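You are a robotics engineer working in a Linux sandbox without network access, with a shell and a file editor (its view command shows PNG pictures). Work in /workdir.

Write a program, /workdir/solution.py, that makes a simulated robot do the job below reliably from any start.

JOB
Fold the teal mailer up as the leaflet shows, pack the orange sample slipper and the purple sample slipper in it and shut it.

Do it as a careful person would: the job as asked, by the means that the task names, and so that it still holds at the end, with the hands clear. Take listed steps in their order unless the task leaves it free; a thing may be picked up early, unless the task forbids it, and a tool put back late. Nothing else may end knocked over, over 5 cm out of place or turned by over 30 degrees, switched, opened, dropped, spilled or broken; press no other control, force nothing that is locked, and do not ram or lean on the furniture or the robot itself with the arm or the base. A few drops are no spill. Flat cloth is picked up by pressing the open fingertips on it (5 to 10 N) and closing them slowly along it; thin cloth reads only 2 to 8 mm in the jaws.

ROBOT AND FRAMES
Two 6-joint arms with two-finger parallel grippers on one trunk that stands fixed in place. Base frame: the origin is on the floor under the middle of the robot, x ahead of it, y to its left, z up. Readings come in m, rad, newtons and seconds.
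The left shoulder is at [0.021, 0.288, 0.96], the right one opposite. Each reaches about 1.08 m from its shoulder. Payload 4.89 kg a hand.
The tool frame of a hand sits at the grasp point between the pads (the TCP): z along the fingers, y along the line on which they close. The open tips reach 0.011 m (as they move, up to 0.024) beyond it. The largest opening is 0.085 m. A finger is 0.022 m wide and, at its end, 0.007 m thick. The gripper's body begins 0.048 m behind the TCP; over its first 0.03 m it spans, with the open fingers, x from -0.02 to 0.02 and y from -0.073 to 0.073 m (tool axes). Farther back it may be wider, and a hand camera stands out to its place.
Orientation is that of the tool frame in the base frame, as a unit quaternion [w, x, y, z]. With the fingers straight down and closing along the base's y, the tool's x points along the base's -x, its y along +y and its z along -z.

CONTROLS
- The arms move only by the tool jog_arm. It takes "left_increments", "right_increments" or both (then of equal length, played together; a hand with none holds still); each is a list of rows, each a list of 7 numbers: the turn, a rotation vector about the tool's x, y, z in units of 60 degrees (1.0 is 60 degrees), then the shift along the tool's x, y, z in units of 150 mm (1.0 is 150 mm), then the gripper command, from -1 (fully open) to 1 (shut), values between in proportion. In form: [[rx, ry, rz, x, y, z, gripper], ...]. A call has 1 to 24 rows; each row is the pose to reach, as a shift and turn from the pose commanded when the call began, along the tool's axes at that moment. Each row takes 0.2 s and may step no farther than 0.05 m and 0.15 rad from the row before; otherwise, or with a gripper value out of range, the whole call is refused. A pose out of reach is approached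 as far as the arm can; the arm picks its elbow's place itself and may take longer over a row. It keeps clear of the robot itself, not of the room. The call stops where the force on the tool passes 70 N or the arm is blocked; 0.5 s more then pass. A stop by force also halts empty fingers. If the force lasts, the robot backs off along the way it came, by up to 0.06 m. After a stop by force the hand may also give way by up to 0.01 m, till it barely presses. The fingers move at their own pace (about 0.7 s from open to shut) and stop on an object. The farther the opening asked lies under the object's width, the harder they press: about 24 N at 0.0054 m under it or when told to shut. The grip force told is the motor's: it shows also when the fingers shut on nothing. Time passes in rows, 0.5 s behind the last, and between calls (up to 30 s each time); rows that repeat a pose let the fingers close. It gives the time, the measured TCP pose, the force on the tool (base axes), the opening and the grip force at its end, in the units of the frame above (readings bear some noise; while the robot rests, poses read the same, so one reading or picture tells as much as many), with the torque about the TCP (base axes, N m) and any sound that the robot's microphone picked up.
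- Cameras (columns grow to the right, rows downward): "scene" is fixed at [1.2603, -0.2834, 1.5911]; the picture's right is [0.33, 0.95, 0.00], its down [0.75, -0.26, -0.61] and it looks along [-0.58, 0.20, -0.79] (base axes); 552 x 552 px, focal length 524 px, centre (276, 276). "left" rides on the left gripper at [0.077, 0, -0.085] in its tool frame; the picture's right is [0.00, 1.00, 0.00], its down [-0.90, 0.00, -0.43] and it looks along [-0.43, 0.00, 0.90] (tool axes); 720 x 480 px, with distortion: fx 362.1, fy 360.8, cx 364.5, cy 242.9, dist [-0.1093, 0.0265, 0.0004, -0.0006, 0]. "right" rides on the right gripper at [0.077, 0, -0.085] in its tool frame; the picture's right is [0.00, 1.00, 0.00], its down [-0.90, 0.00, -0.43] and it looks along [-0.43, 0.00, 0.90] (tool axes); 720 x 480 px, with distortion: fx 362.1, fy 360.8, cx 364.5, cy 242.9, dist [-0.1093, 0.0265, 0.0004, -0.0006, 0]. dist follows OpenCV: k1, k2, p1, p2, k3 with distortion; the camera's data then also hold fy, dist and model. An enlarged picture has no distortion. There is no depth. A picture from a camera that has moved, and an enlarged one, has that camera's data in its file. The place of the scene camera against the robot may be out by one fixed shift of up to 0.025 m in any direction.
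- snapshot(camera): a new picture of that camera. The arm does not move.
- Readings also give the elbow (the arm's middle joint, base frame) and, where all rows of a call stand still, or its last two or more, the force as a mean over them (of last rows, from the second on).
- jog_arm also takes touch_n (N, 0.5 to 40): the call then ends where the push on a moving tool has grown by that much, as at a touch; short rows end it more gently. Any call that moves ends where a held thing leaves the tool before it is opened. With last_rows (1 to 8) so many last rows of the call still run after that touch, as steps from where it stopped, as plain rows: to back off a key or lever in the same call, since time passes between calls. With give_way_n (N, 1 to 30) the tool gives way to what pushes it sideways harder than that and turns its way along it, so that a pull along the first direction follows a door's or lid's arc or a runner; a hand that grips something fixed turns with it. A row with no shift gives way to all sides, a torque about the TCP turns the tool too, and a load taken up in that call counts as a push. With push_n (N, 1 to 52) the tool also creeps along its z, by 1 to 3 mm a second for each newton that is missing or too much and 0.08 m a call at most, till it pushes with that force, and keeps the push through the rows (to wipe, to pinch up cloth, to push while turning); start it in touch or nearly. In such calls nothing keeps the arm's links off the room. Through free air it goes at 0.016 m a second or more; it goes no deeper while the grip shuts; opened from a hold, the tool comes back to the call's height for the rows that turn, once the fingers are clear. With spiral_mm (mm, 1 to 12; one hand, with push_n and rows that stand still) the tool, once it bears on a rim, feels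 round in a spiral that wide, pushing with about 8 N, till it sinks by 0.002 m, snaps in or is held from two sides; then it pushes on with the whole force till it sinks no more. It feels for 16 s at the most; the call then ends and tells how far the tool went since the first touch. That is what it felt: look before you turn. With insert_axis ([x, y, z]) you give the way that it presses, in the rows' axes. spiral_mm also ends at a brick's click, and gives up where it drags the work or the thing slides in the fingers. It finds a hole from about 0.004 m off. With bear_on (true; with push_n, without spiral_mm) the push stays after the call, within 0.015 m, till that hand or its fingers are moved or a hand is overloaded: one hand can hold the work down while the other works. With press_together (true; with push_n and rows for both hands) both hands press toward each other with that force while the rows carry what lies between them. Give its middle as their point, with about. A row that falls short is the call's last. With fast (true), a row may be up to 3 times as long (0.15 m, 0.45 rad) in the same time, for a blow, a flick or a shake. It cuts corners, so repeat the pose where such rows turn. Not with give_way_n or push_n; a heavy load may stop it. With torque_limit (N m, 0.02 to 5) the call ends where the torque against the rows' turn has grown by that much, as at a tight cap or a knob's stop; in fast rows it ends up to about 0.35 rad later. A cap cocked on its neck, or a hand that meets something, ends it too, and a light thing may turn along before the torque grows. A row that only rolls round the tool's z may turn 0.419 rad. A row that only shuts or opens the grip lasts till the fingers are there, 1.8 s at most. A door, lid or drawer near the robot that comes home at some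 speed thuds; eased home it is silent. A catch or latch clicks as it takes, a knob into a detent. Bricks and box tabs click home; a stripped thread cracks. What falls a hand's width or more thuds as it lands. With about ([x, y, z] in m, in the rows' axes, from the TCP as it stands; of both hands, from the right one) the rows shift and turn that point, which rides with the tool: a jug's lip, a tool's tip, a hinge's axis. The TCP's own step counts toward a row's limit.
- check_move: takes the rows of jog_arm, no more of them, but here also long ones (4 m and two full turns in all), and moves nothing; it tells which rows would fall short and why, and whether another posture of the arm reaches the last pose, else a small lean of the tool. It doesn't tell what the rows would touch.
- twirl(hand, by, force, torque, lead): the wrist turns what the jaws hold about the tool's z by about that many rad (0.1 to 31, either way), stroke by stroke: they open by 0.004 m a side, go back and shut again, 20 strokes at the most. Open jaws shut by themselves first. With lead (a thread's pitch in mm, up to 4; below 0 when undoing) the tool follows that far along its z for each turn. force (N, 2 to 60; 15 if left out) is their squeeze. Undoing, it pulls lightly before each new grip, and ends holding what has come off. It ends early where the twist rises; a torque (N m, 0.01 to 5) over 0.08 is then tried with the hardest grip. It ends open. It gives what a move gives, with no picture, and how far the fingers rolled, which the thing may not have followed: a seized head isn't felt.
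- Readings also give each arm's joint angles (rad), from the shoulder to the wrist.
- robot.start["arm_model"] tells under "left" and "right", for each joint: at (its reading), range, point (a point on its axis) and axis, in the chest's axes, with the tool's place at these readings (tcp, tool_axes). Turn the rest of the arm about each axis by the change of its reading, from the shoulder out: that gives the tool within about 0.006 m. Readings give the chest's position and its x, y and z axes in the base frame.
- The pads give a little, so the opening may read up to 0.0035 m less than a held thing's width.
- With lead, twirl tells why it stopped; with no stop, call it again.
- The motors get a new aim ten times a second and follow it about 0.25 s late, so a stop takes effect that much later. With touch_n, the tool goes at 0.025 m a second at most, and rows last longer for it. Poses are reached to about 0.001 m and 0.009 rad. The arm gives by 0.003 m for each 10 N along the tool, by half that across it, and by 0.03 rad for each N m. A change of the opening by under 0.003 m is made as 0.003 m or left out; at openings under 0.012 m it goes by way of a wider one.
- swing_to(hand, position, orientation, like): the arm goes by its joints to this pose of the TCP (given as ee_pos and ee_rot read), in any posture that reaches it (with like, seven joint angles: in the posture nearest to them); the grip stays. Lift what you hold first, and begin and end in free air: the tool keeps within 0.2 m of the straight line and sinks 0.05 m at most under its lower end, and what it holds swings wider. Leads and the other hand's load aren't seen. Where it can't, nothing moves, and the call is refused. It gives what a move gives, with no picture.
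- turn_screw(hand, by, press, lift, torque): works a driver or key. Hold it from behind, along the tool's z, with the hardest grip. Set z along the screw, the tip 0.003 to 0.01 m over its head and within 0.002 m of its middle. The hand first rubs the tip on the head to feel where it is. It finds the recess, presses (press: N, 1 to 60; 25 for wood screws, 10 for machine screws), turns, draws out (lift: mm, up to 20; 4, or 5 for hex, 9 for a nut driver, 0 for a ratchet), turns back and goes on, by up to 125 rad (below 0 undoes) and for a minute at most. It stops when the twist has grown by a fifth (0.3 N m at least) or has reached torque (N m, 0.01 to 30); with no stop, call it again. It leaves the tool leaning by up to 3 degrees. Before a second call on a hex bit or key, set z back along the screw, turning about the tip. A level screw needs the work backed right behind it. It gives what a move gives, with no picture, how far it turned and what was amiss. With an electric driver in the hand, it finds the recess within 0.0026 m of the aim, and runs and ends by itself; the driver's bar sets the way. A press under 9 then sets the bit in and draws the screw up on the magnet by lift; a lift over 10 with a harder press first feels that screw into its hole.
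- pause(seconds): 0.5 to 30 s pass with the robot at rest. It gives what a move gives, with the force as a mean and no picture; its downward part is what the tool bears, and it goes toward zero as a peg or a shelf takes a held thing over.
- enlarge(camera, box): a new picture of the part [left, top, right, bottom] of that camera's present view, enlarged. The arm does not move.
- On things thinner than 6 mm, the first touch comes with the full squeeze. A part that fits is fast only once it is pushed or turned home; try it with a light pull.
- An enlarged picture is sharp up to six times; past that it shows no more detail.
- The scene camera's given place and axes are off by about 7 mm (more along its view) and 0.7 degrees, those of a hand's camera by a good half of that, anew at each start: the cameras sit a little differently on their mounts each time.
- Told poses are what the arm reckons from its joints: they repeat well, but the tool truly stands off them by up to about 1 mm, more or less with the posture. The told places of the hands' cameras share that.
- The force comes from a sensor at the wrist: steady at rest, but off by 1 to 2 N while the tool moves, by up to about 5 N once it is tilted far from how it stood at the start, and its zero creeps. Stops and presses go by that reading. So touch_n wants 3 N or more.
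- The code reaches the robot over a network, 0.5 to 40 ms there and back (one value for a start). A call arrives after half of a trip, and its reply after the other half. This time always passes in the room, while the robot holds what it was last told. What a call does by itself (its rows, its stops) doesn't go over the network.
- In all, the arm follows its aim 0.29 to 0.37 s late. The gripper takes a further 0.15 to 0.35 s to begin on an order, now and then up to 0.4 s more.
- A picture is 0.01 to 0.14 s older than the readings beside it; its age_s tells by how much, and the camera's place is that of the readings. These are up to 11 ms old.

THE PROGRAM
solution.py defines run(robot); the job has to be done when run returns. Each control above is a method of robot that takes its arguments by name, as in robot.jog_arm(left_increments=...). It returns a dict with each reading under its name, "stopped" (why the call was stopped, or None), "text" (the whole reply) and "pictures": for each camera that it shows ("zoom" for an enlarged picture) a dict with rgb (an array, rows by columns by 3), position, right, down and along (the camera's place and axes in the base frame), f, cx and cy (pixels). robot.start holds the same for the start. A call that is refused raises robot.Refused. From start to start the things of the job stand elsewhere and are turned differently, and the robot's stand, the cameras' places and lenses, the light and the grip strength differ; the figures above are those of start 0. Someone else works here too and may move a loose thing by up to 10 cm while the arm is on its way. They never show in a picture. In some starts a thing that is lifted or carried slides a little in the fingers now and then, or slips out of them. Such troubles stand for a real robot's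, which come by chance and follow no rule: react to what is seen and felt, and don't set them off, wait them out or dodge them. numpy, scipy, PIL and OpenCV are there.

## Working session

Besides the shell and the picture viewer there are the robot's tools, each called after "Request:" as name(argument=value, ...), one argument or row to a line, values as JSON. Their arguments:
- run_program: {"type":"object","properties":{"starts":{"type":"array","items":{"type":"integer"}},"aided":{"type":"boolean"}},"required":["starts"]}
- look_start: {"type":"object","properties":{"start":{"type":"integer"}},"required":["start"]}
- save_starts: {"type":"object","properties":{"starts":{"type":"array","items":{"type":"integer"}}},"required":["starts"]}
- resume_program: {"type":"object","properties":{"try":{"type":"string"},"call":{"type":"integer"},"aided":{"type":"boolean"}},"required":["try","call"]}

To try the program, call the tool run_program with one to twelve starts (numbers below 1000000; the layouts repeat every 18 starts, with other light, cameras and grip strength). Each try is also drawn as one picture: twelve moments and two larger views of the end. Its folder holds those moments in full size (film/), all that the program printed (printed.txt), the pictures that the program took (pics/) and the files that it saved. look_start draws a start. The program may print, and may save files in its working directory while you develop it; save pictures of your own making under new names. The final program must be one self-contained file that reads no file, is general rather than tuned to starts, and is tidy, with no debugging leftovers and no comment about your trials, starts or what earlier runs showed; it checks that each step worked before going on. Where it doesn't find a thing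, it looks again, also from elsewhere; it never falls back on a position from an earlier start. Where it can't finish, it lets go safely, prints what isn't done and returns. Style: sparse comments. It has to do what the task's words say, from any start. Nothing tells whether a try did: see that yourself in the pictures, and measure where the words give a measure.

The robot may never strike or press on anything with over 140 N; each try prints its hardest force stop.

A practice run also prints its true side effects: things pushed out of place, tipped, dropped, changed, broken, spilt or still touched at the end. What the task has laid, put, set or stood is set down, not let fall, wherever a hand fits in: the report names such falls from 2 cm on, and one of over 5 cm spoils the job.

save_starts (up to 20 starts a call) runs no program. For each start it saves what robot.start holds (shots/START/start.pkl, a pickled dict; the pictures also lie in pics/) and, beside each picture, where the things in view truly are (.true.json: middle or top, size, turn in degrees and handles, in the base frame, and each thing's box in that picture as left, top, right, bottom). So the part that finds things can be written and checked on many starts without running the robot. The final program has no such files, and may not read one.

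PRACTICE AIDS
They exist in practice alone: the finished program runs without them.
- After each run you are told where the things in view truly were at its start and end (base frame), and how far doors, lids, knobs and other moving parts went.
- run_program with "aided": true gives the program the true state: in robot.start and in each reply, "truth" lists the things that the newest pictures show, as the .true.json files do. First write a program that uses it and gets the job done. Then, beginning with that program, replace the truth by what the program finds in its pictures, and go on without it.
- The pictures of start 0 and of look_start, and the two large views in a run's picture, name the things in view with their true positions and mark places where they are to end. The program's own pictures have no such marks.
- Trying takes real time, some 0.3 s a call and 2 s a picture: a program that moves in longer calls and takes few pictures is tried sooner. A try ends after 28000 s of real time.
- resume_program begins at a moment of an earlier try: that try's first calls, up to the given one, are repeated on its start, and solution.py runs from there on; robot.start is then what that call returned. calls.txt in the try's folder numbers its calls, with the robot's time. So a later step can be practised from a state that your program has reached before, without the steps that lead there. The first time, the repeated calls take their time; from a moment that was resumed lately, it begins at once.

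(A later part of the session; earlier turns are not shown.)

Request:
run_program(
  starts=[113,114,115,116,117,118,119,120,121,122,123,124],
)

```text
start 113: the program ran to its end; ended at 847 s after 478 calls; force stops 0; side effects: none; picture: runs/066_start113/film.png
truly, at the start (base frame, m): teal mailer middle [0.745, 0.02, 0.741], turned -24.0 degrees; orange sample slipper middle [0.413, 0.004, 0.761], turned -38.0 degrees; teal mailer inside top [0.747, 0.023, 0.743], turned -24.0 degrees; purple sample slipper middle [1.035, 0.071, 0.761], turned -174.0 degrees; teal mailer front wall middle [0.705, -0.072, 0.741], turned to 0.0 degrees (shut 90.0, open 0.0); teal mailer left front ear middle [0.588, -0.02, 0.741], turned to -0.0 degrees (shut 90.0, open 0.0); teal mailer left inner wall middle [0.557, 0.102, 0.741], turned to 0.0 degrees (shut 90.0, open 0.0); teal mailer left wall top middle [0.59, 0.088, 0.741], turned to 0.0 degrees (shut 90.0, open 0.0); teal mailer left back ear middle [0.667, 0.161, 0.741], turned to 0.0 degrees (shut 90.0, open 0.0); teal mailer left outer wall middle [0.623, 0.073, 0.741], turned to 0.0 degrees (shut 90.0, open 0.0); teal mailer right front ear middle [0.823, -0.122, 0.741], turned to -0.0 degrees (shut 90.0, open 0.0); teal mailer left lid wing middle [0.721, 0.249, 0.741], turned to 0.0 degrees (shut 90.0, open 0.0); teal mailer back wall middle [0.785, 0.112, 0.741], turned to -0.0 degrees (shut 90.0, open 0.0); teal mailer right outer wall middle [0.867, -0.034, 0.741], turned to 0.0 degrees (shut 90.0, open 0.0)
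truly, at the end (base frame, m): teal mailer middle [0.506, 0.001, 0.741], turned -89.0 degrees; teal mailer right wall top middle [0.507, -0.096, 0.807], turned to 86.3 degrees (shut 90.0, open 0.0); teal mailer left wall top middle [0.505, 0.099, 0.807], turned to 85.3 degrees (shut 90.0, open 0.0); teal mailer right lid wing middle [0.507, -0.088, 0.78], turned to 90.3 degrees (shut 90.0, open 0.0); teal mailer left lid wing middle [0.505, 0.09, 0.78], turned to 91.1 degrees (shut 90.0, open 0.0); teal mailer right outer wall middle [0.507, -0.1, 0.774], turned to 89.6 degrees (shut 90.0, open 0.0); teal mailer right inner wall middle [0.507, -0.093, 0.775], turned to 93.1 degrees (shut 90.0, open 0.0); teal mailer left outer wall middle [0.505, 0.102, 0.774], turned to 89.6 degrees (shut 90.0, open 0.0); teal mailer left inner wall middle [0.505, 0.095, 0.775], turned to 94.0 degrees (shut 90.0, open 0.0); teal mailer lid middle [0.506, 0.001, 0.804], turned to 91.2 degrees (shut 90.0, open 0.0); teal mailer right back ear middle [0.543, -0.096, 0.772], turned to 89.6 degrees (shut 90.0, open 0.0); teal mailer front wall middle [0.438, 0.001, 0.774], turned to 89.4 degrees (shut 90.0, open 0.0); teal mailer tuck flap middle [0.441, 0.001, 0.773], turned to 88.4 degrees (shut 90.0, open 0.0); teal mailer back wall middle [0.573, 0.002, 0.774], turned to 90.8 degrees (shut 90.0, open 0.0)
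truly, parts that move: teal mailer front wall turns from 90 (shut) to 0 (open) degrees: 0 at the start, 0 to 162.1 on the way, 89.4 at the end; teal mailer left front ear turns from 90 (shut) to 0 (open) degrees: -0 at the start, -78.9 to 168.6 on the way, 89.6 at the end; teal mailer left inner wall turns from 90 (shut) to 0 (open) degrees: 0 at the start, 0 to 111.6 on the way, 94 at the end; teal mailer left wall top turns from 90 (shut) to 0 (open) degrees: 0 at the start, 0 to 99.4 on the way, 85.3 at the end; teal mailer left back ear turns from 90 (shut) to 0 (open) degrees: 0 at the start, -70.9 to 166 on the way, 89.6 at the end; teal mailer left outer wall turns from 90 (shut) to 0 (open) degrees: 0 at the start, -0.1 to 90.4 on the way, 89.6 at the end; teal mailer right front ear turns from 90 (shut) to 0 (open) degrees: -0 at the start, -78.9 to 169.6 on the way, 89.6 at the end; teal mailer left lid wing turns from 90 (shut) to 0 (open) degrees: 0 at the start, 0 to 172 on the way, 91.1 at the end
packing the slippers: a move was stopped (stopped in row 12 (left hand): the held thing left the tool; the commanded pose is now the measured one)
The mailer is folded, packed and shut.

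start 114: the program ran to its end; ended at 674 s after 305 calls; force stops 0; side effects: none; picture: runs/066_start114/film.png
truly, at the start (base frame, m): teal mailer middle [0.746, -0.161, 0.741], turned -43.0 degrees; orange sample slipper middle [0.459, 0.104, 0.761], turned -86.0 degrees; teal mailer inside top [0.749, -0.158, 0.743], turned -43.0 degrees; purple sample slipper middle [1.091, -0.156, 0.761], turned 99.0 degrees; teal mailer front wall middle [0.679, -0.234, 0.741], turned to 0.0 degrees (shut 90.0, open 0.0); teal mailer left front ear middle [0.585, -0.147, 0.741], turned to -0.0 degrees (shut 90.0, open 0.0); teal mailer left outer wall middle [0.648, -0.071, 0.741], turned to 0.0 degrees (shut 90.0, open 0.0); teal mailer right front ear middle [0.773, -0.32, 0.741], turned to -0.0 degrees (shut 90.0, open 0.0); teal mailer left wall top middle [0.622, -0.046, 0.741], turned to 0.0 degrees (shut 90.0, open 0.0); teal mailer left inner wall middle [0.596, -0.022, 0.741], turned to 0.0 degrees (shut 90.0, open 0.0); teal mailer left back ear middle [0.719, -0.002, 0.741], turned to 0.0 degrees (shut 90.0, open 0.0); teal mailer left lid wing middle [0.798, 0.063, 0.741], turned to 0.0 degrees (shut 90.0, open 0.0); teal mailer right outer wall middle [0.844, -0.251, 0.741], turned to 0.0 degrees (shut 90.0, open 0.0); teal mailer right wall top middle [0.871, -0.276, 0.741], turned to 0.0 degrees (shut 90.0, open 0.0); teal mailer back wall middle [0.814, -0.087, 0.741], turned to -0.0 degrees (shut 90.0, open 0.0); teal mailer right inner wall middle [0.897, -0.3, 0.741], turned to 0.0 degrees (shut 90.0, open 0.0)
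truly, at the end (base frame, m): teal mailer middle [0.526, 0.015, 0.742], turned -90.0 degrees; orange sample slipper middle [0.632, 0.314, 0.761], turned -131.0 degrees; teal mailer inside top [0.53, 0.015, 0.743], turned -90.0 degrees; purple sample slipper middle [1.091, -0.156, 0.761], turned 99.0 degrees; teal mailer left front ear middle [0.435, 0.135, 0.77], turned to -40.9 degrees (shut 90.0, open 0.0); teal mailer right front ear middle [0.434, -0.106, 0.77], turned to -41.4 degrees (shut 90.0, open 0.0); teal mailer right lid wing middle [0.577, -0.085, 0.788], turned to -66.6 degrees (shut 90.0, open 0.0); teal mailer left lid wing middle [0.577, 0.114, 0.788], turned to -66.6 degrees (shut 90.0, open 0.0); teal mailer front wall middle [0.454, 0.015, 0.774], turned to 81.9 degrees (shut 90.0, open 0.0); teal mailer right wall top middle [0.526, -0.155, 0.742], turned to -0.0 degrees (shut 90.0, open 0.0); teal mailer right outer wall middle [0.526, -0.119, 0.742], turned to 0.0 degrees (shut 90.0, open 0.0); teal mailer left wall top middle [0.526, 0.184, 0.742], turned to 0.7 degrees (shut 90.0, open 0.0); teal mailer left outer wall middle [0.526, 0.148, 0.742], turned to -0.1 degrees (shut 90.0, open 0.0); teal mailer right inner wall middle [0.526, -0.19, 0.742], turned to -0.0 degrees (shut 90.0, open 0.0); teal mailer left inner wall middle [0.526, 0.219, 0.742], turned to 0.1 degrees (shut 90.0, open 0.0); teal mailer right back ear middle [0.619, -0.113, 0.759], turned to 0.0 degrees (shut 90.0, open 0.0)
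truly, parts that move: teal mailer front wall turns from 90 (shut) to 0 (open) degrees: 0 at the start, 0 to 162.1 on the way, 81.9 at the end; teal mailer left front ear turns from 90 (shut) to 0 (open) degrees: -0 at the start, -78.9 to -0 on the way, -40.9 at the end; teal mailer left outer wall turns from 90 (shut) to 0 (open) degrees: 0 at the start, -0.3 to 0.3 on the way, -0.1 at the end; teal mailer right front ear turns from 90 (shut) to 0 (open) degrees: -0 at the start, -78.9 to -0 on the way, -41.4 at the end; teal mailer left wall top turns from 90 (shut) to 0 (open) degrees: 0 at the start, 0 to 0.7 on the way, 0.7 at the end; teal mailer left inner wall turns from 90 (shut) to 0 (open) degrees: 0 at the start, 0 to 0.2 on the way, 0.1 at the end; teal mailer left back ear turns from 90 (shut) to 0 (open) degrees: 0 at the start, 0 to 0.3 on the way, 0.3 at the end; teal mailer left lid wing turns from 90 (shut) to 0 (open) degrees: 0 at the start, -75.3 to 0.3 on the way, -66.6 at the end
Not done: folding the back wall, folding the left ears, folding the right ears, standing the walls upright, folding the left side, folding the right side, packing the slippers, folding the left wing, folding the right wing, shutting the lid

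start 115: the program ran to its end; ended at 951 s after 507 calls; force stops 0; side effects: none; picture: runs/066_start115/film.png
truly, at the start (base frame, m): teal mailer middle [0.805, 0.007, 0.741], turned 46.0 degrees; orange sample slipper middle [0.405, 0.052, 0.761], turned -176.0 degrees; teal mailer inside top [0.802, 0.01, 0.743], turned 46.0 degrees; purple sample slipper middle [1.013, -0.065, 0.761], turned -48.0 degrees; teal mailer left inner wall middle [0.664, -0.141, 0.741], turned to 0.0 degrees (shut 90.0, open 0.0); teal mailer left wall top middle [0.688, -0.115, 0.741], turned to 0.0 degrees (shut 90.0, open 0.0); mailer leaflet middle [0.68, 0.409, 0.873], turned -8.0 degrees; teal mailer left front ear middle [0.788, -0.153, 0.741], turned to -0.0 degrees (shut 90.0, open 0.0); teal mailer left outer wall middle [0.713, -0.089, 0.741], turned to 0.0 degrees (shut 90.0, open 0.0); teal mailer tuck flap middle [0.593, 0.21, 0.741], turned to -0.0 degrees (shut 90.0, open 0.0); teal mailer left back ear middle [0.646, -0.017, 0.741], turned to 0.0 degrees (shut 90.0, open 0.0); teal mailer lid middle [0.662, 0.144, 0.741], turned to 0.0 degrees (shut 90.0, open 0.0); teal mailer right lid wing middle [0.739, 0.228, 0.741], turned to 0.0 degrees (shut 90.0, open 0.0); teal mailer front wall middle [0.877, -0.062, 0.741], turned to 0.0 degrees (shut 90.0, open 0.0); teal mailer left lid wing middle [0.582, 0.063, 0.741], turned to 0.0 degrees (shut 90.0, open 0.0); teal mailer back wall middle [0.733, 0.076, 0.741], turned to -0.0 degrees (shut 90.0, open 0.0)
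truly, at the end (base frame, m): teal mailer middle [0.415, -0.005, 0.741], turned -90.0 degrees; teal mailer left wall top middle [0.415, 0.093, 0.807], turned to 86.5 degrees (shut 90.0, open 0.0); teal mailer right wall top middle [0.416, -0.103, 0.807], turned to 85.1 degrees (shut 90.0, open 0.0); teal mailer left lid wing middle [0.414, 0.084, 0.78], turned to 90.7 degrees (shut 90.0, open 0.0); teal mailer right lid wing middle [0.416, -0.094, 0.78], turned to 90.9 degrees (shut 90.0, open 0.0); teal mailer left outer wall middle [0.414, 0.096, 0.774], turned to 89.6 degrees (shut 90.0, open 0.0); teal mailer left inner wall middle [0.415, 0.089, 0.775], turned to 92.8 degrees (shut 90.0, open 0.0); teal mailer right outer wall middle [0.416, -0.106, 0.774], turned to 89.6 degrees (shut 90.0, open 0.0); teal mailer right inner wall middle [0.416, -0.099, 0.775], turned to 94.3 degrees (shut 90.0, open 0.0); teal mailer lid middle [0.416, -0.005, 0.804], turned to 91.0 degrees (shut 90.0, open 0.0); teal mailer front wall middle [0.347, -0.006, 0.774], turned to 89.3 degrees (shut 90.0, open 0.0); teal mailer tuck flap middle [0.35, -0.006, 0.773], turned to 88.7 degrees (shut 90.0, open 0.0); teal mailer back wall middle [0.482, -0.005, 0.774], turned to 91.1 degrees (shut 90.0, open 0.0)
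truly, parts that move: teal mailer left inner wall turns from 90 (shut) to 0 (open) degrees: 0 at the start, 0 to 108.1 on the way, 92.8 at the end; teal mailer left wall top turns from 90 (shut) to 0 (open) degrees: 0 at the start, 0 to 99.5 on the way, 86.5 at the end; teal mailer left front ear turns from 90 (shut) to 0 (open) degrees: -0 at the start, -78.9 to 170.2 on the way, 89.6 at the end; teal mailer left outer wall turns from 90 (shut) to 0 (open) degrees: 0 at the start, -0.1 to 90.4 on the way, 89.6 at the end; teal mailer tuck flap turns from 90 (shut) to 0 (open) degrees: -0 at the start, -0 to 111.1 on the way, 88.7 at the end; teal mailer left back ear turns from 90 (shut) to 0 (open) degrees: 0 at the start, -69.7 to 166.2 on the way, 89.6 at the end; teal mailer lid turns from 90 (shut) to 0 (open) degrees: 0 at the start, -10.9 to 91 on the way, 91 at the end; teal mailer right lid wing turns from 90 (shut) to 0 (open) degrees: 0 at the start, 0 to 172 on the way, 90.9 at the end
packing the slippers: the slipper has been moved
The mailer is folded, packed and shut.

start 116: the program ran to its end; ended at 820 s after 354 calls; force stops 1, the hardest at 70 N; side effects: none; picture: runs/066_start116/film.png
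truly, at the start (base frame, m): teal mailer middle [0.709, -0.325, 0.741], turned -44.0 degrees; orange sample slipper middle [0.427, -0.06, 0.761], turned 153.0 degrees; teal mailer inside top [0.712, -0.322, 0.743], turned -44.0 degrees; purple sample slipper middle [0.908, -0.556, 0.761], turned -43.0 degrees; teal mailer front wall middle [0.64, -0.397, 0.741], turned to 0.0 degrees (shut 90.0, open 0.0); teal mailer right front ear middle [0.733, -0.484, 0.741], turned to -0.0 degrees (shut 90.0, open 0.0); teal mailer left inner wall middle [0.561, -0.184, 0.741], turned to 0.0 degrees (shut 90.0, open 0.0); teal mailer left back ear middle [0.684, -0.165, 0.741], turned to 0.0 degrees (shut 90.0, open 0.0); teal mailer left wall top middle [0.586, -0.208, 0.741], turned to 0.0 degrees (shut 90.0, open 0.0); teal mailer left lid wing middle [0.764, -0.101, 0.741], turned to 0.0 degrees (shut 90.0, open 0.0); teal mailer left outer wall middle [0.612, -0.233, 0.741], turned to 0.0 degrees (shut 90.0, open 0.0); teal mailer left front ear middle [0.548, -0.308, 0.741], turned to -0.0 degrees (shut 90.0, open 0.0); teal mailer right outer wall middle [0.805, -0.417, 0.741], turned to 0.0 degrees (shut 90.0, open 0.0); teal mailer right wall top middle [0.831, -0.442, 0.741], turned to 0.0 degrees (shut 90.0, open 0.0); teal mailer right inner wall middle [0.857, -0.466, 0.741], turned to 0.0 degrees (shut 90.0, open 0.0); teal mailer back wall middle [0.778, -0.252, 0.741], turned to -0.0 degrees (shut 90.0, open 0.0)
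truly, at the end (base frame, m): teal mailer middle [0.452, -0.026, 0.742], turned -88.0 degrees; orange sample slipper middle [0.694, 0.228, 0.761], turned -50.0 degrees; teal mailer inside top [0.456, -0.026, 0.743], turned -88.0 degrees; purple sample slipper middle [0.908, -0.556, 0.761], turned -43.0 degrees; teal mailer right front ear middle [0.366, -0.15, 0.77], turned to -38.4 degrees (shut 90.0, open 0.0); teal mailer left front ear middle [0.357, 0.091, 0.77], turned to -41.1 degrees (shut 90.0, open 0.0); teal mailer left lid wing middle [0.579, 0.092, 0.821], turned to -5.1 degrees (shut 90.0, open 0.0); teal mailer tuck flap middle [0.607, -0.021, 0.889], turned to -84.3 degrees (shut 90.0, open 0.0); teal mailer right lid wing middle [0.587, -0.135, 0.821], turned to -5.1 degrees (shut 90.0, open 0.0); teal mailer left wall top middle [0.447, 0.143, 0.742], turned to -0.0 degrees (shut 90.0, open 0.0); teal mailer front wall middle [0.381, -0.028, 0.773], turned to 82.5 degrees (shut 90.0, open 0.0); teal mailer left inner wall middle [0.446, 0.179, 0.741], turned to -0.0 degrees (shut 90.0, open 0.0); teal mailer left outer wall middle [0.448, 0.108, 0.742], turned to 0.0 degrees (shut 90.0, open 0.0); teal mailer right wall top middle [0.458, -0.195, 0.742], turned to 0.2 degrees (shut 90.0, open 0.0); teal mailer right outer wall middle [0.457, -0.159, 0.742], turned to -0.0 degrees (shut 90.0, open 0.0); teal mailer right inner wall middle [0.459, -0.23, 0.742], turned to 0.3 degrees (shut 90.0, open 0.0)
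truly, parts that move: teal mailer front wall turns from 90 (shut) to 0 (open) degrees: 0 at the start, 0 to 162.2 on the way, 82.5 at the end; teal mailer right front ear turns from 90 (shut) to 0 (open) degrees: -0 at the start, -78.9 to -0 on the way, -38.4 at the end; teal mailer left inner wall turns from 90 (shut) to 0 (open) degrees: 0 at the start, 0 to 0 on the way, -0 at the end; teal mailer left back ear turns from 90 (shut) to 0 (open) degrees: 0 at the start, 0 to 1 on the way, 1 at the end; teal mailer left wall top turns from 90 (shut) to 0 (open) degrees: 0 at the start, 0 to 0 on the way, -0 at the end; teal mailer left lid wing turns from 90 (shut) to 0 (open) degrees: 0 at the start, -16.8 to 0.1 on the way, -5.1 at the end; teal mailer left outer wall turns from 90 (shut) to 0 (open) degrees: 0 at the start, -0.1 to 0.3 on the way, 0 at the end; teal mailer left front ear turns from 90 (shut) to 0 (open) degrees: -0 at the start, -78.9 to -0 on the way, -41.1 at the end
folding the front wall: the slipper has been moved
folding the front wall: a move was stopped (stopped in row 14 (left hand): the held thing left the tool; the commanded pose is now the measured one)
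folding the back wall: a move was stopped (stopped in row 21 (left hand): the force on the tool passed its limit at 70 N (the readings are from after the stop); the commanded pose is now the measured one)
Not done: folding the back wall, folding the left ears, folding the right ears, standing the walls upright, folding the left side, folding the right side, packing the slippers, folding the left wing, folding the right wing, shutting the lid

start 117: the program ran to its end; ended at 884 s after 517 calls; force stops 0; side effects: none; picture: runs/066_start117/film.png
truly, at the start (base frame, m): teal mailer middle [0.831, 0.202, 0.741], turned 61.0 degrees; orange sample slipper middle [0.461, 0.15, 0.761], turned -39.0 degrees; teal mailer inside top [0.828, 0.204, 0.743], turned 61.0 degrees; purple sample slipper middle [1.103, 0.227, 0.761], turned -4.0 degrees; teal mailer left inner wall middle [0.731, 0.023, 0.741], turned to 0.0 degrees (shut 90.0, open 0.0); teal mailer tuck flap middle [0.575, 0.346, 0.741], turned to -0.0 degrees (shut 90.0, open 0.0); teal mailer left wall top middle [0.748, 0.054, 0.741], turned to 0.0 degrees (shut 90.0, open 0.0); teal mailer left back ear middle [0.682, 0.139, 0.741], turned to 0.0 degrees (shut 90.0, open 0.0); teal mailer left outer wall middle [0.766, 0.085, 0.741], turned to 0.0 degrees (shut 90.0, open 0.0); teal mailer right lid wing middle [0.713, 0.399, 0.741], turned to 0.0 degrees (shut 90.0, open 0.0); teal mailer left lid wing middle [0.601, 0.201, 0.741], turned to 0.0 degrees (shut 90.0, open 0.0); mailer leaflet middle [0.779, 0.593, 0.873], turned 0.0 degrees; teal mailer lid middle [0.658, 0.299, 0.741], turned to 0.0 degrees (shut 90.0, open 0.0); teal mailer left front ear middle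 [0.854, 0.042, 0.741], turned to -0.0 degrees (shut 90.0, open 0.0); teal mailer right back ear middle [0.808, 0.362, 0.741], turned to 0.0 degrees (shut 90.0, open 0.0); teal mailer back wall middle [0.744, 0.251, 0.741], turned to -0.0 degrees (shut 90.0, open 0.0)
truly, at the end (base frame, m): teal mailer middle [0.503, 0.052, 0.741], turned -87.0 degrees; teal mailer right wall top middle [0.507, -0.046, 0.807], turned to 85.5 degrees (shut 90.0, open 0.0); teal mailer left wall top middle [0.499, 0.15, 0.807], turned to 83.1 degrees (shut 90.0, open 0.0); teal mailer right lid wing middle [0.507, -0.038, 0.78], turned to 89.1 degrees (shut 90.0, open 0.0); teal mailer left lid wing middle [0.499, 0.142, 0.78], turned to 89.3 degrees (shut 90.0, open 0.0); teal mailer right outer wall middle [0.507, -0.049, 0.774], turned to 89.6 degrees (shut 90.0, open 0.0); teal mailer left outer wall middle [0.498, 0.153, 0.774], turned to 89.6 degrees (shut 90.0, open 0.0); teal mailer left inner wall middle [0.499, 0.146, 0.775], turned to 96.2 degrees (shut 90.0, open 0.0); teal mailer right inner wall middle [0.507, -0.042, 0.775], turned to 93.8 degrees (shut 90.0, open 0.0); teal mailer lid middle [0.503, 0.052, 0.804], turned to 91.0 degrees (shut 90.0, open 0.0); teal mailer right back ear middle [0.544, -0.044, 0.772], turned to 89.6 degrees (shut 90.0, open 0.0); teal mailer front wall middle [0.435, 0.049, 0.774], turned to 89.3 degrees (shut 90.0, open 0.0); teal mailer tuck flap middle [0.438, 0.049, 0.773], turned to 88.6 degrees (shut 90.0, open 0.0); teal mailer back wall middle [0.57, 0.055, 0.774], turned to 91.0 degrees (shut 90.0, open 0.0)
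truly, parts that move: teal mailer left inner wall turns from 90 (shut) to 0 (open) degrees: 0 at the start, 0 to 106.6 on the way, 96.2 at the end; teal mailer tuck flap turns from 90 (shut) to 0 (open) degrees: -0 at the start, -0 to 109 on the way, 88.6 at the end; teal mailer left wall top turns from 90 (shut) to 0 (open) degrees: 0 at the start, 0 to 98.6 on the way, 83.1 at the end; teal mailer left back ear turns from 90 (shut) to 0 (open) degrees: 0 at the start, -75.8 to 167.5 on the way, 89.6 at the end; teal mailer left outer wall turns from 90 (shut) to 0 (open) degrees: 0 at the start, -0.1 to 90.4 on the way, 89.6 at the end; teal mailer right lid wing turns from 90 (shut) to 0 (open) degrees: 0 at the start, 0 to 168.6 on the way, 89.1 at the end; teal mailer left lid wing turns from 90 (shut) to 0 (open) degrees: 0 at the start, 0 to 169.8 on the way, 89.3 at the end; teal mailer lid turns from 90 (shut) to 0 (open) degrees: 0 at the start, -13.2 to 91 on the way, 91 at the end
packing the slippers: a move was stopped (stopped in row 14 (left hand): the held thing left the tool; the commanded pose is now the measured one)
packing the slippers: the slipper has been moved
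The mailer is folded, packed and shut.

start 118: the program ran to its end; ended at 857 s after 468 calls; force stops 0; side effects: none; picture: runs/066_start118/film.png
truly, at the start (base frame, m): teal mailer middle [0.674, -0.111, 0.741], turned -89.0 degrees; orange sample slipper middle [0.34, 0.062, 0.761], turned 6.0 degrees; teal mailer inside top [0.678, -0.111, 0.743], turned -89.0 degrees; purple sample slipper middle [0.9, -0.351, 0.761], turned -177.0 degrees; teal mailer right inner wall middle [0.679, -0.316, 0.741], turned to 0.0 degrees (shut 90.0, open 0.0); teal mailer right front ear middle [0.578, -0.241, 0.741], turned to -0.0 degrees (shut 90.0, open 0.0); teal mailer right wall top middle [0.678, -0.281, 0.741], turned to 0.0 degrees (shut 90.0, open 0.0); teal mailer left front ear middle [0.573, 0.014, 0.741], turned to -0.0 degrees (shut 90.0, open 0.0); teal mailer right outer wall middle [0.677, -0.245, 0.741], turned to 0.0 degrees (shut 90.0, open 0.0); teal mailer left inner wall middle [0.67, 0.093, 0.741], turned to 0.0 degrees (shut 90.0, open 0.0); teal mailer left wall top middle [0.671, 0.058, 0.741], turned to 0.0 degrees (shut 90.0, open 0.0); teal mailer left outer wall middle [0.672, 0.022, 0.741], turned to 0.0 degrees (shut 90.0, open 0.0); teal mailer front wall middle [0.575, -0.114, 0.741], turned to 0.0 degrees (shut 90.0, open 0.0); teal mailer right back ear middle [0.776, -0.237, 0.741], turned to 0.0 degrees (shut 90.0, open 0.0); teal mailer left back ear middle [0.77, 0.018, 0.741], turned to 0.0 degrees (shut 90.0, open 0.0)
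truly, at the end (base frame, m): teal mailer middle [0.504, 0.018, 0.741], turned -89.0 degrees; teal mailer right wall top middle [0.506, -0.08, 0.807], turned to 86.4 degrees (shut 90.0, open 0.0); teal mailer left wall top middle [0.502, 0.115, 0.807], turned to 87.0 degrees (shut 90.0, open 0.0); teal mailer right lid wing middle [0.505, -0.072, 0.78], turned to 90.2 degrees (shut 90.0, open 0.0); teal mailer left lid wing middle [0.502, 0.107, 0.78], turned to 90.5 degrees (shut 90.0, open 0.0); teal mailer right outer wall middle [0.506, -0.083, 0.774], turned to 89.6 degrees (shut 90.0, open 0.0); teal mailer left outer wall middle [0.502, 0.119, 0.774], turned to 89.6 degrees (shut 90.0, open 0.0); teal mailer right inner wall middle [0.506, -0.076, 0.775], turned to 92.9 degrees (shut 90.0, open 0.0); teal mailer left inner wall middle [0.502, 0.111, 0.775], turned to 92.3 degrees (shut 90.0, open 0.0); teal mailer lid middle [0.504, 0.018, 0.804], turned to 91.0 degrees (shut 90.0, open 0.0); teal mailer front wall middle [0.436, 0.016, 0.774], turned to 89.3 degrees (shut 90.0, open 0.0); teal mailer tuck flap middle [0.439, 0.016, 0.773], turned to 88.6 degrees (shut 90.0, open 0.0); teal mailer back wall middle [0.571, 0.019, 0.774], turned to 91.0 degrees (shut 90.0, open 0.0)
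truly, parts that move: teal mailer right inner wall turns from 90 (shut) to 0 (open) degrees: 0 at the start, 0 to 100.7 on the way, 92.9 at the end; teal mailer right front ear turns from 90 (shut) to 0 (open) degrees: -0 at the start, -78.9 to 169 on the way, 89.6 at the end; teal mailer right wall top turns from 90 (shut) to 0 (open) degrees: 0 at the start, 0 to 99.5 on the way, 86.4 at the end; teal mailer left front ear turns from 90 (shut) to 0 (open) degrees: -0 at the start, -78.9 to 167.8 on the way, 89.6 at the end; teal mailer right outer wall turns from 90 (shut) to 0 (open) degrees: 0 at the start, 0 to 90.4 on the way, 89.6 at the end; teal mailer left inner wall turns from 90 (shut) to 0 (open) degrees: 0 at the start, 0 to 108.5 on the way, 92.3 at the end; teal mailer left wall top turns from 90 (shut) to 0 (open) degrees: 0 at the start, 0 to 99.5 on the way, 87 at the end; teal mailer left outer wall turns from 90 (shut) to 0 (open) degrees: 0 at the start, -0.1 to 90.4 on the way, 89.6 at the end
packing the slippers: a move was stopped (stopped in row 2 (left hand): the held thing left the tool; the commanded pose is now the measured one)
The mailer is folded, packed and shut.

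start 119: the program ran to its end; ended at 1037 s after 363 calls; force stops 0; side effects: none; picture: runs/066_start119/film.png
truly, at the start (base frame, m): teal mailer middle [0.716, -0.053, 0.741], turned 5.0 degrees; orange sample slipper middle [0.396, 0.114, 0.761], turned -58.0 degrees; teal mailer inside top [0.716, -0.05, 0.743], turned 5.0 degrees; purple sample slipper middle [0.952, 0.162, 0.761], turned -20.0 degrees; mailer leaflet middle [0.709, 0.435, 0.873], turned 4.0 degrees; teal mailer tuck flap middle [0.691, 0.239, 0.741], turned to -0.0 degrees (shut 90.0, open 0.0); teal mailer front wall middle [0.725, -0.153, 0.741], turned to 0.0 degrees (shut 90.0, open 0.0); teal mailer left front ear middle [0.598, -0.163, 0.741], turned to -0.0 degrees (shut 90.0, open 0.0); teal mailer right front ear middle [0.852, -0.141, 0.741], turned to -0.0 degrees (shut 90.0, open 0.0); teal mailer left lid wing middle [0.585, 0.136, 0.741], turned to 0.0 degrees (shut 90.0, open 0.0); teal mailer lid middle [0.699, 0.144, 0.741], turned to -0.0 degrees (shut 90.0, open 0.0); teal mailer right lid wing middle [0.812, 0.156, 0.741], turned to 0.0 degrees (shut 90.0, open 0.0); teal mailer left outer wall middle [0.583, -0.065, 0.741], turned to 0.0 degrees (shut 90.0, open 0.0); teal mailer right outer wall middle [0.849, -0.042, 0.741], turned to 0.0 degrees (shut 90.0, open 0.0); teal mailer left wall top middle [0.548, -0.068, 0.741], turned to 0.0 degrees (shut 90.0, open 0.0); teal mailer back wall middle [0.708, 0.046, 0.741], turned to -0.0 degrees (shut 90.0, open 0.0)
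truly, at the end (base frame, m): teal mailer middle [0.491, -0.041, 0.741], turned -99.0 degrees; orange sample slipper middle [0.317, 0.13, 0.761], turned 2.0 degrees; teal mailer inside top [0.495, -0.042, 0.743], turned -99.0 degrees; purple sample slipper middle [0.952, 0.162, 0.761], turned -20.0 degrees; teal mailer tuck flap middle [0.558, -0.052, 0.967], turned to 1.1 degrees (shut 90.0, open 0.0); teal mailer right lid wing middle [0.54, -0.165, 0.874], turned to 1.2 degrees (shut 90.0, open 0.0); teal mailer left lid wing middle [0.577, 0.06, 0.874], turned to 0.1 degrees (shut 90.0, open 0.0); teal mailer right wall top middle [0.475, -0.138, 0.807], turned to 89.1 degrees (shut 90.0, open 0.0); teal mailer lid middle [0.558, -0.052, 0.872], turned to 0.9 degrees (shut 90.0, open 0.0); teal mailer left wall top middle [0.507, 0.055, 0.807], turned to 87.9 degrees (shut 90.0, open 0.0); teal mailer right outer wall middle [0.475, -0.141, 0.774], turned to 89.6 degrees (shut 90.0, open 0.0); teal mailer right inner wall middle [0.476, -0.134, 0.775], turned to 90.3 degrees (shut 90.0, open 0.0); teal mailer left outer wall middle [0.508, 0.059, 0.774], turned to 89.6 degrees (shut 90.0, open 0.0); teal mailer left inner wall middle [0.506, 0.051, 0.775], turned to 91.5 degrees (shut 90.0, open 0.0); teal mailer right back ear middle [0.512, -0.144, 0.773], turned to 89.6 degrees (shut 90.0, open 0.0); teal mailer left back ear middle [0.544, 0.049, 0.773], turned to 89.6 degrees (shut 90.0, open 0.0)
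truly, parts that move: teal mailer tuck flap turns from 90 (shut) to 0 (open) degrees: -0 at the start, -0 to 1.8 on the way, 1.1 at the end; teal mailer front wall turns from 90 (shut) to 0 (open) degrees: 0 at the start, 0 to 162.1 on the way, 89.3 at the end; teal mailer left front ear turns from 90 (shut) to 0 (open) degrees: -0 at the start, -78.9 to 168.2 on the way, 89.6 at the end; teal mailer right front ear turns from 90 (shut) to 0 (open) degrees: -0 at the start, -78.9 to 171.7 on the way, 89.6 at the end; teal mailer left lid wing turns from 90 (shut) to 0 (open) degrees: 0 at the start, 0 to 0.1 on the way, 0.1 at the end; teal mailer lid turns from 90 (shut) to 0 (open) degrees: -0 at the start, -12.4 to 29.8 on the way, 0.9 at the end; teal mailer right lid wing turns from 90 (shut) to 0 (open) degrees: 0 at the start, 0 to 12 on the way, 1.2 at the end; teal mailer left outer wall turns from 90 (shut) to 0 (open) degrees: 0 at the start, -0.1 to 90.4 on the way, 89.6 at the end
packing the slippers: the orange slipper cannot be reached
packing the slippers: the orange slipper cannot be reached
packing the slippers: the orange slipper cannot be reached
packing the slippers: the orange slipper cannot be reached
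packing the slippers: the orange slipper cannot be reached
packing the slippers: the orange slipper cannot be reached
packing the slippers: the orange slipper cannot be reached
packing the slippers: the orange slipper cannot be reached
packing the slippers: the orange slipper cannot be reached
packing the slippers: the orange slipper cannot be reached
packing the slippers: the orange slipper cannot be reached
packing the slippers: the orange slipper cannot be reached
packing the slippers: the orange slipper cannot be reached
packing the slippers: the orange slipper cannot be reached
packing the slippers: the orange slipper cannot be reached
packing the slippers: the orange slipper cannot be reached
Not done: packing the slippers, folding the left wing, folding the right wing, shutting the lid

start 120: the program ran to its end; ended at 830 s after 462 calls; force stops 0; side effects: none; picture: runs/066_start120/film.png
truly, at the start (base frame, m): teal mailer middle [0.749, 0.092, 0.741], turned 41.0 degrees; orange sample slipper middle [0.415, -0.026, 0.761], turned 172.0 degrees; teal mailer inside top [0.747, 0.096, 0.743], turned 41.0 degrees; purple sample slipper middle [0.982, 0.007, 0.761], turned 149.0 degrees; mailer leaflet middle [0.707, 0.479, 0.873], turned -6.0 degrees; teal mailer right lid wing middle [0.705, 0.318, 0.741], turned to 0.0 degrees (shut 90.0, open 0.0); teal mailer lid middle [0.62, 0.243, 0.741], turned to 0.0 degrees (shut 90.0, open 0.0); teal mailer tuck flap middle [0.558, 0.315, 0.741], turned to -0.0 degrees (shut 90.0, open 0.0); teal mailer left front ear middle [0.717, -0.066, 0.741], turned to -0.0 degrees (shut 90.0, open 0.0); teal mailer right back ear middle [0.782, 0.251, 0.741], turned to 0.0 degrees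 (shut 90.0, open 0.0); teal mailer left inner wall middle [0.594, -0.041, 0.741], turned to 0.0 degrees (shut 90.0, open 0.0); teal mailer left wall top middle [0.621, -0.018, 0.741], turned to 0.0 degrees (shut 90.0, open 0.0); teal mailer back wall middle [0.684, 0.168, 0.741], turned to -0.0 degrees (shut 90.0, open 0.0); teal mailer left outer wall middle [0.648, 0.006, 0.741], turned to 0.0 degrees (shut 90.0, open 0.0); teal mailer left lid wing middle [0.533, 0.17, 0.741], turned to 0.0 degrees (shut 90.0, open 0.0); teal mailer right outer wall middle [0.851, 0.179, 0.741], turned to 0.0 degrees (shut 90.0, open 0.0)
truly, at the end (base frame, m): teal mailer middle [0.512, 0.008, 0.741], turned -89.0 degrees; teal mailer left wall top middle [0.509, 0.105, 0.807], turned to 85.5 degrees (shut 90.0, open 0.0); teal mailer right wall top middle [0.514, -0.09, 0.807], turned to 85.5 degrees (shut 90.0, open 0.0); teal mailer left lid wing middle [0.509, 0.097, 0.78], turned to 91.3 degrees (shut 90.0, open 0.0); teal mailer right lid wing middle [0.514, -0.082, 0.78], turned to 89.7 degrees (shut 90.0, open 0.0); teal mailer left outer wall middle [0.509, 0.109, 0.774], turned to 89.6 degrees (shut 90.0, open 0.0); teal mailer left inner wall middle [0.509, 0.102, 0.775], turned to 93.9 degrees (shut 90.0, open 0.0); teal mailer right outer wall middle [0.514, -0.093, 0.774], turned to 89.6 degrees (shut 90.0, open 0.0); teal mailer right inner wall middle [0.514, -0.086, 0.775], turned to 93.8 degrees (shut 90.0, open 0.0); teal mailer lid middle [0.512, 0.008, 0.804], turned to 91.1 degrees (shut 90.0, open 0.0); teal mailer right back ear middle [0.551, -0.089, 0.772], turned to 89.6 degrees (shut 90.0, open 0.0); teal mailer front wall middle [0.444, 0.006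, 0.774], turned to 89.3 degrees (shut 90.0, open 0.0); teal mailer tuck flap middle [0.447, 0.006, 0.773], turned to 88.5 degrees (shut 90.0, open 0.0); teal mailer back wall middle [0.579, 0.009, 0.774], turned to 91.0 degrees (shut 90.0, open 0.0)
truly, parts that move: teal mailer right lid wing turns from 90 (shut) to 0 (open) degrees: 0 at the start, 0 to 170.8 on the way, 89.7 at the end; teal mailer lid turns from 90 (shut) to 0 (open) degrees: 0 at the start, -10.7 to 91.1 on the way, 91.1 at the end; teal mailer tuck flap turns from 90 (shut) to 0 (open) degrees: -0 at the start, -0 to 109.4 on the way, 88.5 at the end; teal mailer left front ear turns from 90 (shut) to 0 (open) degrees: -0 at the start, -78.9 to 167.6 on the way, 89.6 at the end; teal mailer right back ear turns from 90 (shut) to 0 (open) degrees: 0 at the start, -69.6 to 164.7 on the way, 89.6 at the end; teal mailer left inner wall turns from 90 (shut) to 0 (open) degrees: 0 at the start, 0 to 111.2 on the way, 93.9 at the end; teal mailer left wall top turns from 90 (shut) to 0 (open) degrees: 0 at the start, 0 to 98.9 on the way, 85.5 at the end; teal mailer back wall turns from 90 (shut) to 0 (open) degrees: -0 at the start, -0 to 161.1 on the way, 91 at the end
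The mailer is folded, packed and shut.

start 121: the program ran to its end; ended at 863 s after 500 calls; force stops 0; side effects: none; picture: runs/066_start121/film.png
truly, at the start (base frame, m): teal mailer middle [0.779, 0.025, 0.741], turned 13.0 degrees; orange sample slipper middle [0.4, -0.007, 0.761], turned -103.0 degrees; teal mailer inside top [0.778, 0.029, 0.743], turned 13.0 degrees; purple sample slipper middle [1.065, 0.185, 0.761], turned 26.0 degrees; mailer leaflet middle [0.713, 0.483, 0.873], turned -1.0 degrees; teal mailer left front ear middle [0.676, -0.099, 0.741], turned to -0.0 degrees (shut 90.0, open 0.0); teal mailer left inner wall middle [0.58, -0.02, 0.741], turned to 0.0 degrees (shut 90.0, open 0.0); teal mailer tuck flap middle [0.715, 0.311, 0.741], turned to -0.0 degrees (shut 90.0, open 0.0); teal mailer left wall top middle [0.614, -0.012, 0.741], turned to 0.0 degrees (shut 90.0, open 0.0); teal mailer left lid wing middle [0.624, 0.195, 0.741], turned to 0.0 degrees (shut 90.0, open 0.0); teal mailer left outer wall middle [0.649, -0.004, 0.741], turned to 0.0 degrees (shut 90.0, open 0.0); teal mailer lid middle [0.736, 0.219, 0.741], turned to -0.0 degrees (shut 90.0, open 0.0); teal mailer right lid wing middle [0.847, 0.245, 0.741], turned to 0.0 degrees (shut 90.0, open 0.0); teal mailer left back ear middle [0.633, 0.093, 0.741], turned to 0.0 degrees (shut 90.0, open 0.0); teal mailer back wall middle [0.757, 0.123, 0.741], turned to -0.0 degrees (shut 90.0, open 0.0); teal mailer front wall middle [0.801, -0.072, 0.741], turned to 0.0 degrees (shut 90.0, open 0.0)
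truly, at the end (base frame, m): teal mailer middle [0.495, 0.001, 0.741], turned -92.0 degrees; teal mailer right wall top middle [0.492, -0.096, 0.807], turned to 86.8 degrees (shut 90.0, open 0.0); teal mailer left wall top middle [0.498, 0.099, 0.807], turned to 85.3 degrees (shut 90.0, open 0.0); teal mailer right lid wing middle [0.492, -0.088, 0.78], turned to 91.0 degrees (shut 90.0, open 0.0); teal mailer left lid wing middle [0.498, 0.091, 0.78], turned to 89.2 degrees (shut 90.0, open 0.0); teal mailer right outer wall middle [0.492, -0.1, 0.774], turned to 89.6 degrees (shut 90.0, open 0.0); teal mailer right inner wall middle [0.492, -0.093, 0.775], turned to 92.5 degrees (shut 90.0, open 0.0); teal mailer left outer wall middle [0.498, 0.102, 0.774], turned to 89.6 degrees (shut 90.0, open 0.0); teal mailer left inner wall middle [0.498, 0.095, 0.775], turned to 94.1 degrees (shut 90.0, open 0.0); teal mailer lid middle [0.496, 0.001, 0.804], turned to 91.0 degrees (shut 90.0, open 0.0); teal mailer front wall middle [0.427, 0.003, 0.774], turned to 89.3 degrees (shut 90.0, open 0.0); teal mailer tuck flap middle [0.43, 0.003, 0.773], turned to 88.6 degrees (shut 90.0, open 0.0); teal mailer back wall middle [0.562, -0.001, 0.774], turned to 91.0 degrees (shut 90.0, open 0.0)
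truly, parts that move: teal mailer left front ear turns from 90 (shut) to 0 (open) degrees: -0 at the start, -78.9 to 169.9 on the way, 89.6 at the end; teal mailer left inner wall turns from 90 (shut) to 0 (open) degrees: 0 at the start, -0.6 to 109.7 on the way, 94.1 at the end; teal mailer tuck flap turns from 90 (shut) to 0 (open) degrees: -0 at the start, -0 to 107.2 on the way, 88.6 at the end; teal mailer left wall top turns from 90 (shut) to 0 (open) degrees: 0 at the start, 0 to 99.5 on the way, 85.3 at the end; teal mailer left lid wing turns from 90 (shut) to 0 (open) degrees: 0 at the start, 0 to 169.7 on the way, 89.2 at the end; teal mailer left outer wall turns from 90 (shut) to 0 (open) degrees: 0 at the start, 0 to 90.4 on the way, 89.6 at the end; teal mailer lid turns from 90 (shut) to 0 (open) degrees: -0 at the start, -10.7 to 91 on the way, 91 at the end; teal mailer right lid wing turns from 90 (shut) to 0 (open) degrees: 0 at the start, 0 to 172 on the way, 91 at the end
The mailer is folded, packed and shut.

start 122: the program ran to its end; ended at 768 s after 320 calls; force stops 0; side effects: none; picture: runs/066_start122/film.png
truly, at the start (base frame, m): teal mailer middle [0.732, 0.121, 0.741], turned 14.0 degrees; orange sample slipper middle [0.388, 0.255, 0.761], turned 83.0 degrees; teal mailer inside top [0.731, 0.125, 0.743], turned 14.0 degrees; purple sample slipper middle [1.028, 0.281, 0.761], turned -6.0 degrees; teal mailer left front ear middle [0.632, -0.006, 0.741], turned to -0.0 degrees (shut 90.0, open 0.0); teal mailer left inner wall middle [0.534, 0.071, 0.741], turned to 0.0 degrees (shut 90.0, open 0.0); teal mailer left wall top middle [0.568, 0.08, 0.741], turned to 0.0 degrees (shut 90.0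, open 0.0); teal mailer left outer wall middle [0.603, 0.089, 0.741], turned to 0.0 degrees (shut 90.0, open 0.0); mailer leaflet middle [0.715, 0.627, 0.873], turned 3.0 degrees; teal mailer front wall middle [0.756, 0.024, 0.741], turned to 0.0 degrees (shut 90.0, open 0.0); teal mailer tuck flap middle [0.662, 0.405, 0.741], turned to -0.0 degrees (shut 90.0, open 0.0); teal mailer left lid wing middle [0.574, 0.287, 0.741], turned to 0.0 degrees (shut 90.0, open 0.0); teal mailer left back ear middle [0.585, 0.186, 0.741], turned to 0.0 degrees (shut 90.0, open 0.0); teal mailer lid middle [0.685, 0.313, 0.741], turned to -0.0 degrees (shut 90.0, open 0.0); teal mailer back wall middle [0.708, 0.218, 0.741], turned to -0.0 degrees (shut 90.0, open 0.0); teal mailer right lid wing middle [0.795, 0.342, 0.741], turned to 0.0 degrees (shut 90.0, open 0.0)
truly, at the end (base frame, m): teal mailer middle [0.479, 0.093, 0.742], turned -90.0 degrees; orange sample slipper middle [0.321, 0.348, 0.761], turned 8.0 degrees; teal mailer inside top [0.483, 0.093, 0.743], turned -90.0 degrees; purple sample slipper middle [1.028, 0.281, 0.761], turned -6.0 degrees; teal mailer left front ear middle [0.391, 0.213, 0.773], turned to -40.7 degrees (shut 90.0, open 0.0); teal mailer right front ear middle [0.393, -0.028, 0.773], turned to -40.4 degrees (shut 90.0, open 0.0); teal mailer front wall middle [0.412, 0.093, 0.774], turned to 89.8 degrees (shut 90.0, open 0.0); teal mailer right wall top middle [0.48, -0.076, 0.741], turned to -0.0 degrees (shut 90.0, open 0.0); teal mailer right inner wall middle [0.481, -0.111, 0.741], turned to -0.0 degrees (shut 90.0, open 0.0); teal mailer right outer wall middle [0.48, -0.04, 0.741], turned to -0.0 degrees (shut 90.0, open 0.0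); teal mailer tuck flap middle [0.673, 0.095, 0.891], turned to -40.4 degrees (shut 90.0, open 0.0); teal mailer right lid wing middle [0.641, -0.017, 0.811], turned to -24.6 degrees (shut 90.0, open 0.0); teal mailer left wall top middle [0.478, 0.263, 0.742], turned to 0.4 degrees (shut 90.0, open 0.0); teal mailer left outer wall middle [0.478, 0.227, 0.742], turned to -0.0 degrees (shut 90.0, open 0.0); teal mailer left inner wall middle [0.478, 0.298, 0.742], turned to -0.0 degrees (shut 90.0, open 0.0); teal mailer left lid wing middle [0.639, 0.206, 0.811], turned to -24.6 degrees (shut 90.0, open 0.0)
truly, parts that move: teal mailer left front ear turns from 90 (shut) to 0 (open) degrees: -0 at the start, -78.9 to -0 on the way, -40.7 at the end; teal mailer left inner wall turns from 90 (shut) to 0 (open) degrees: 0 at the start, 0 to 0 on the way, -0 at the end; teal mailer left wall top turns from 90 (shut) to 0 (open) degrees: 0 at the start, 0 to 4.7 on the way, 0.4 at the end; teal mailer left outer wall turns from 90 (shut) to 0 (open) degrees: 0 at the start, -5.4 to 0.1 on the way, -0 at the end; teal mailer front wall turns from 90 (shut) to 0 (open) degrees: 0 at the start, 0 to 162 on the way, 89.8 at the end; teal mailer tuck flap turns from 90 (shut) to 0 (open) degrees: -0 at the start, -80.8 to 1.9 on the way, -40.4 at the end; teal mailer left lid wing turns from 90 (shut) to 0 (open) degrees: 0 at the start, -46.4 to 0.1 on the way, -24.6 at the end; teal mailer left back ear turns from 90 (shut) to 0 (open) degrees: 0 at the start, 0 to 0.2 on the way, 0.2 at the end
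Not done: folding the back wall, folding the left ears, folding the right ears, standing the walls upright, folding the left side, folding the right side, packing the slippers, folding the left wing, folding the right wing, shutting the lid

start 123: the program ran to its end; ended at 832 s after 466 calls; force stops 0; side effects: none; picture: runs/066_start123/film.png
truly, at the start (base frame, m): teal mailer middle [0.729, 0.195, 0.741], turned 35.0 degrees; orange sample slipper middle [0.405, 0.159, 0.761], turned 123.0 degrees; teal mailer inside top [0.727, 0.198, 0.743], turned 35.0 degrees; purple sample slipper middle [1.037, 0.318, 0.761], turned -74.0 degrees; mailer leaflet middle [0.652, 0.613, 0.873], turned 4.0 degrees; teal mailer left front ear middle [0.681, 0.041, 0.741], turned to -0.0 degrees (shut 90.0, open 0.0); teal mailer left inner wall middle [0.562, 0.077, 0.741], turned to 0.0 degrees (shut 90.0, open 0.0); teal mailer left wall top middle [0.591, 0.098, 0.741], turned to 0.0 degrees (shut 90.0, open 0.0); teal mailer tuck flap middle [0.561, 0.435, 0.741], turned to -0.0 degrees (shut 90.0, open 0.0); teal mailer left outer wall middle [0.62, 0.118, 0.741], turned to 0.0 degrees (shut 90.0, open 0.0); teal mailer right lid wing middle [0.708, 0.424, 0.741], turned to 0.0 degrees (shut 90.0, open 0.0); teal mailer lid middle [0.615, 0.357, 0.741], turned to -0.0 degrees (shut 90.0, open 0.0); teal mailer front wall middle [0.787, 0.113, 0.741], turned to 0.0 degrees (shut 90.0, open 0.0); teal mailer left back ear middle [0.568, 0.202, 0.741], turned to 0.0 degrees (shut 90.0, open 0.0); teal mailer left lid wing middle [0.521, 0.293, 0.741], turned to 0.0 degrees (shut 90.0, open 0.0); teal mailer right back ear middle [0.777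, 0.349, 0.741], turned to 0.0 degrees (shut 90.0, open 0.0)
truly, at the end (base frame, m): teal mailer middle [0.48, 0.11, 0.741], turned -89.0 degrees; teal mailer right wall top middle [0.481, 0.013, 0.807], turned to 87.1 degrees (shut 90.0, open 0.0); teal mailer left wall top middle [0.479, 0.208, 0.807], turned to 87.5 degrees (shut 90.0, open 0.0); teal mailer right lid wing middle [0.48, 0.021, 0.78], turned to 89.1 degrees (shut 90.0, open 0.0); teal mailer right front ear middle [0.443, 0.012, 0.773], turned to 89.6 degrees (shut 90.0, open 0.0); teal mailer right outer wall middle [0.481, 0.009, 0.774], turned to 89.6 degrees (shut 90.0, open 0.0); teal mailer left lid wing middle [0.479, 0.2, 0.78], turned to 90.1 degrees (shut 90.0, open 0.0); teal mailer right inner wall middle [0.481, 0.017, 0.775], turned to 92.3 degrees (shut 90.0, open 0.0); teal mailer lid middle [0.48, 0.11, 0.804], turned to 91.1 degrees (shut 90.0, open 0.0); teal mailer left outer wall middle [0.479, 0.211, 0.774], turned to 89.6 degrees (shut 90.0, open 0.0); teal mailer left inner wall middle [0.479, 0.204, 0.775], turned to 91.8 degrees (shut 90.0, open 0.0); teal mailer front wall middle [0.412, 0.11, 0.774], turned to 89.3 degrees (shut 90.0, open 0.0); teal mailer tuck flap middle [0.415, 0.11, 0.773], turned to 88.5 degrees (shut 90.0, open 0.0); teal mailer back wall middle [0.547, 0.111, 0.774], turned to 90.9 degrees (shut 90.0, open 0.0)
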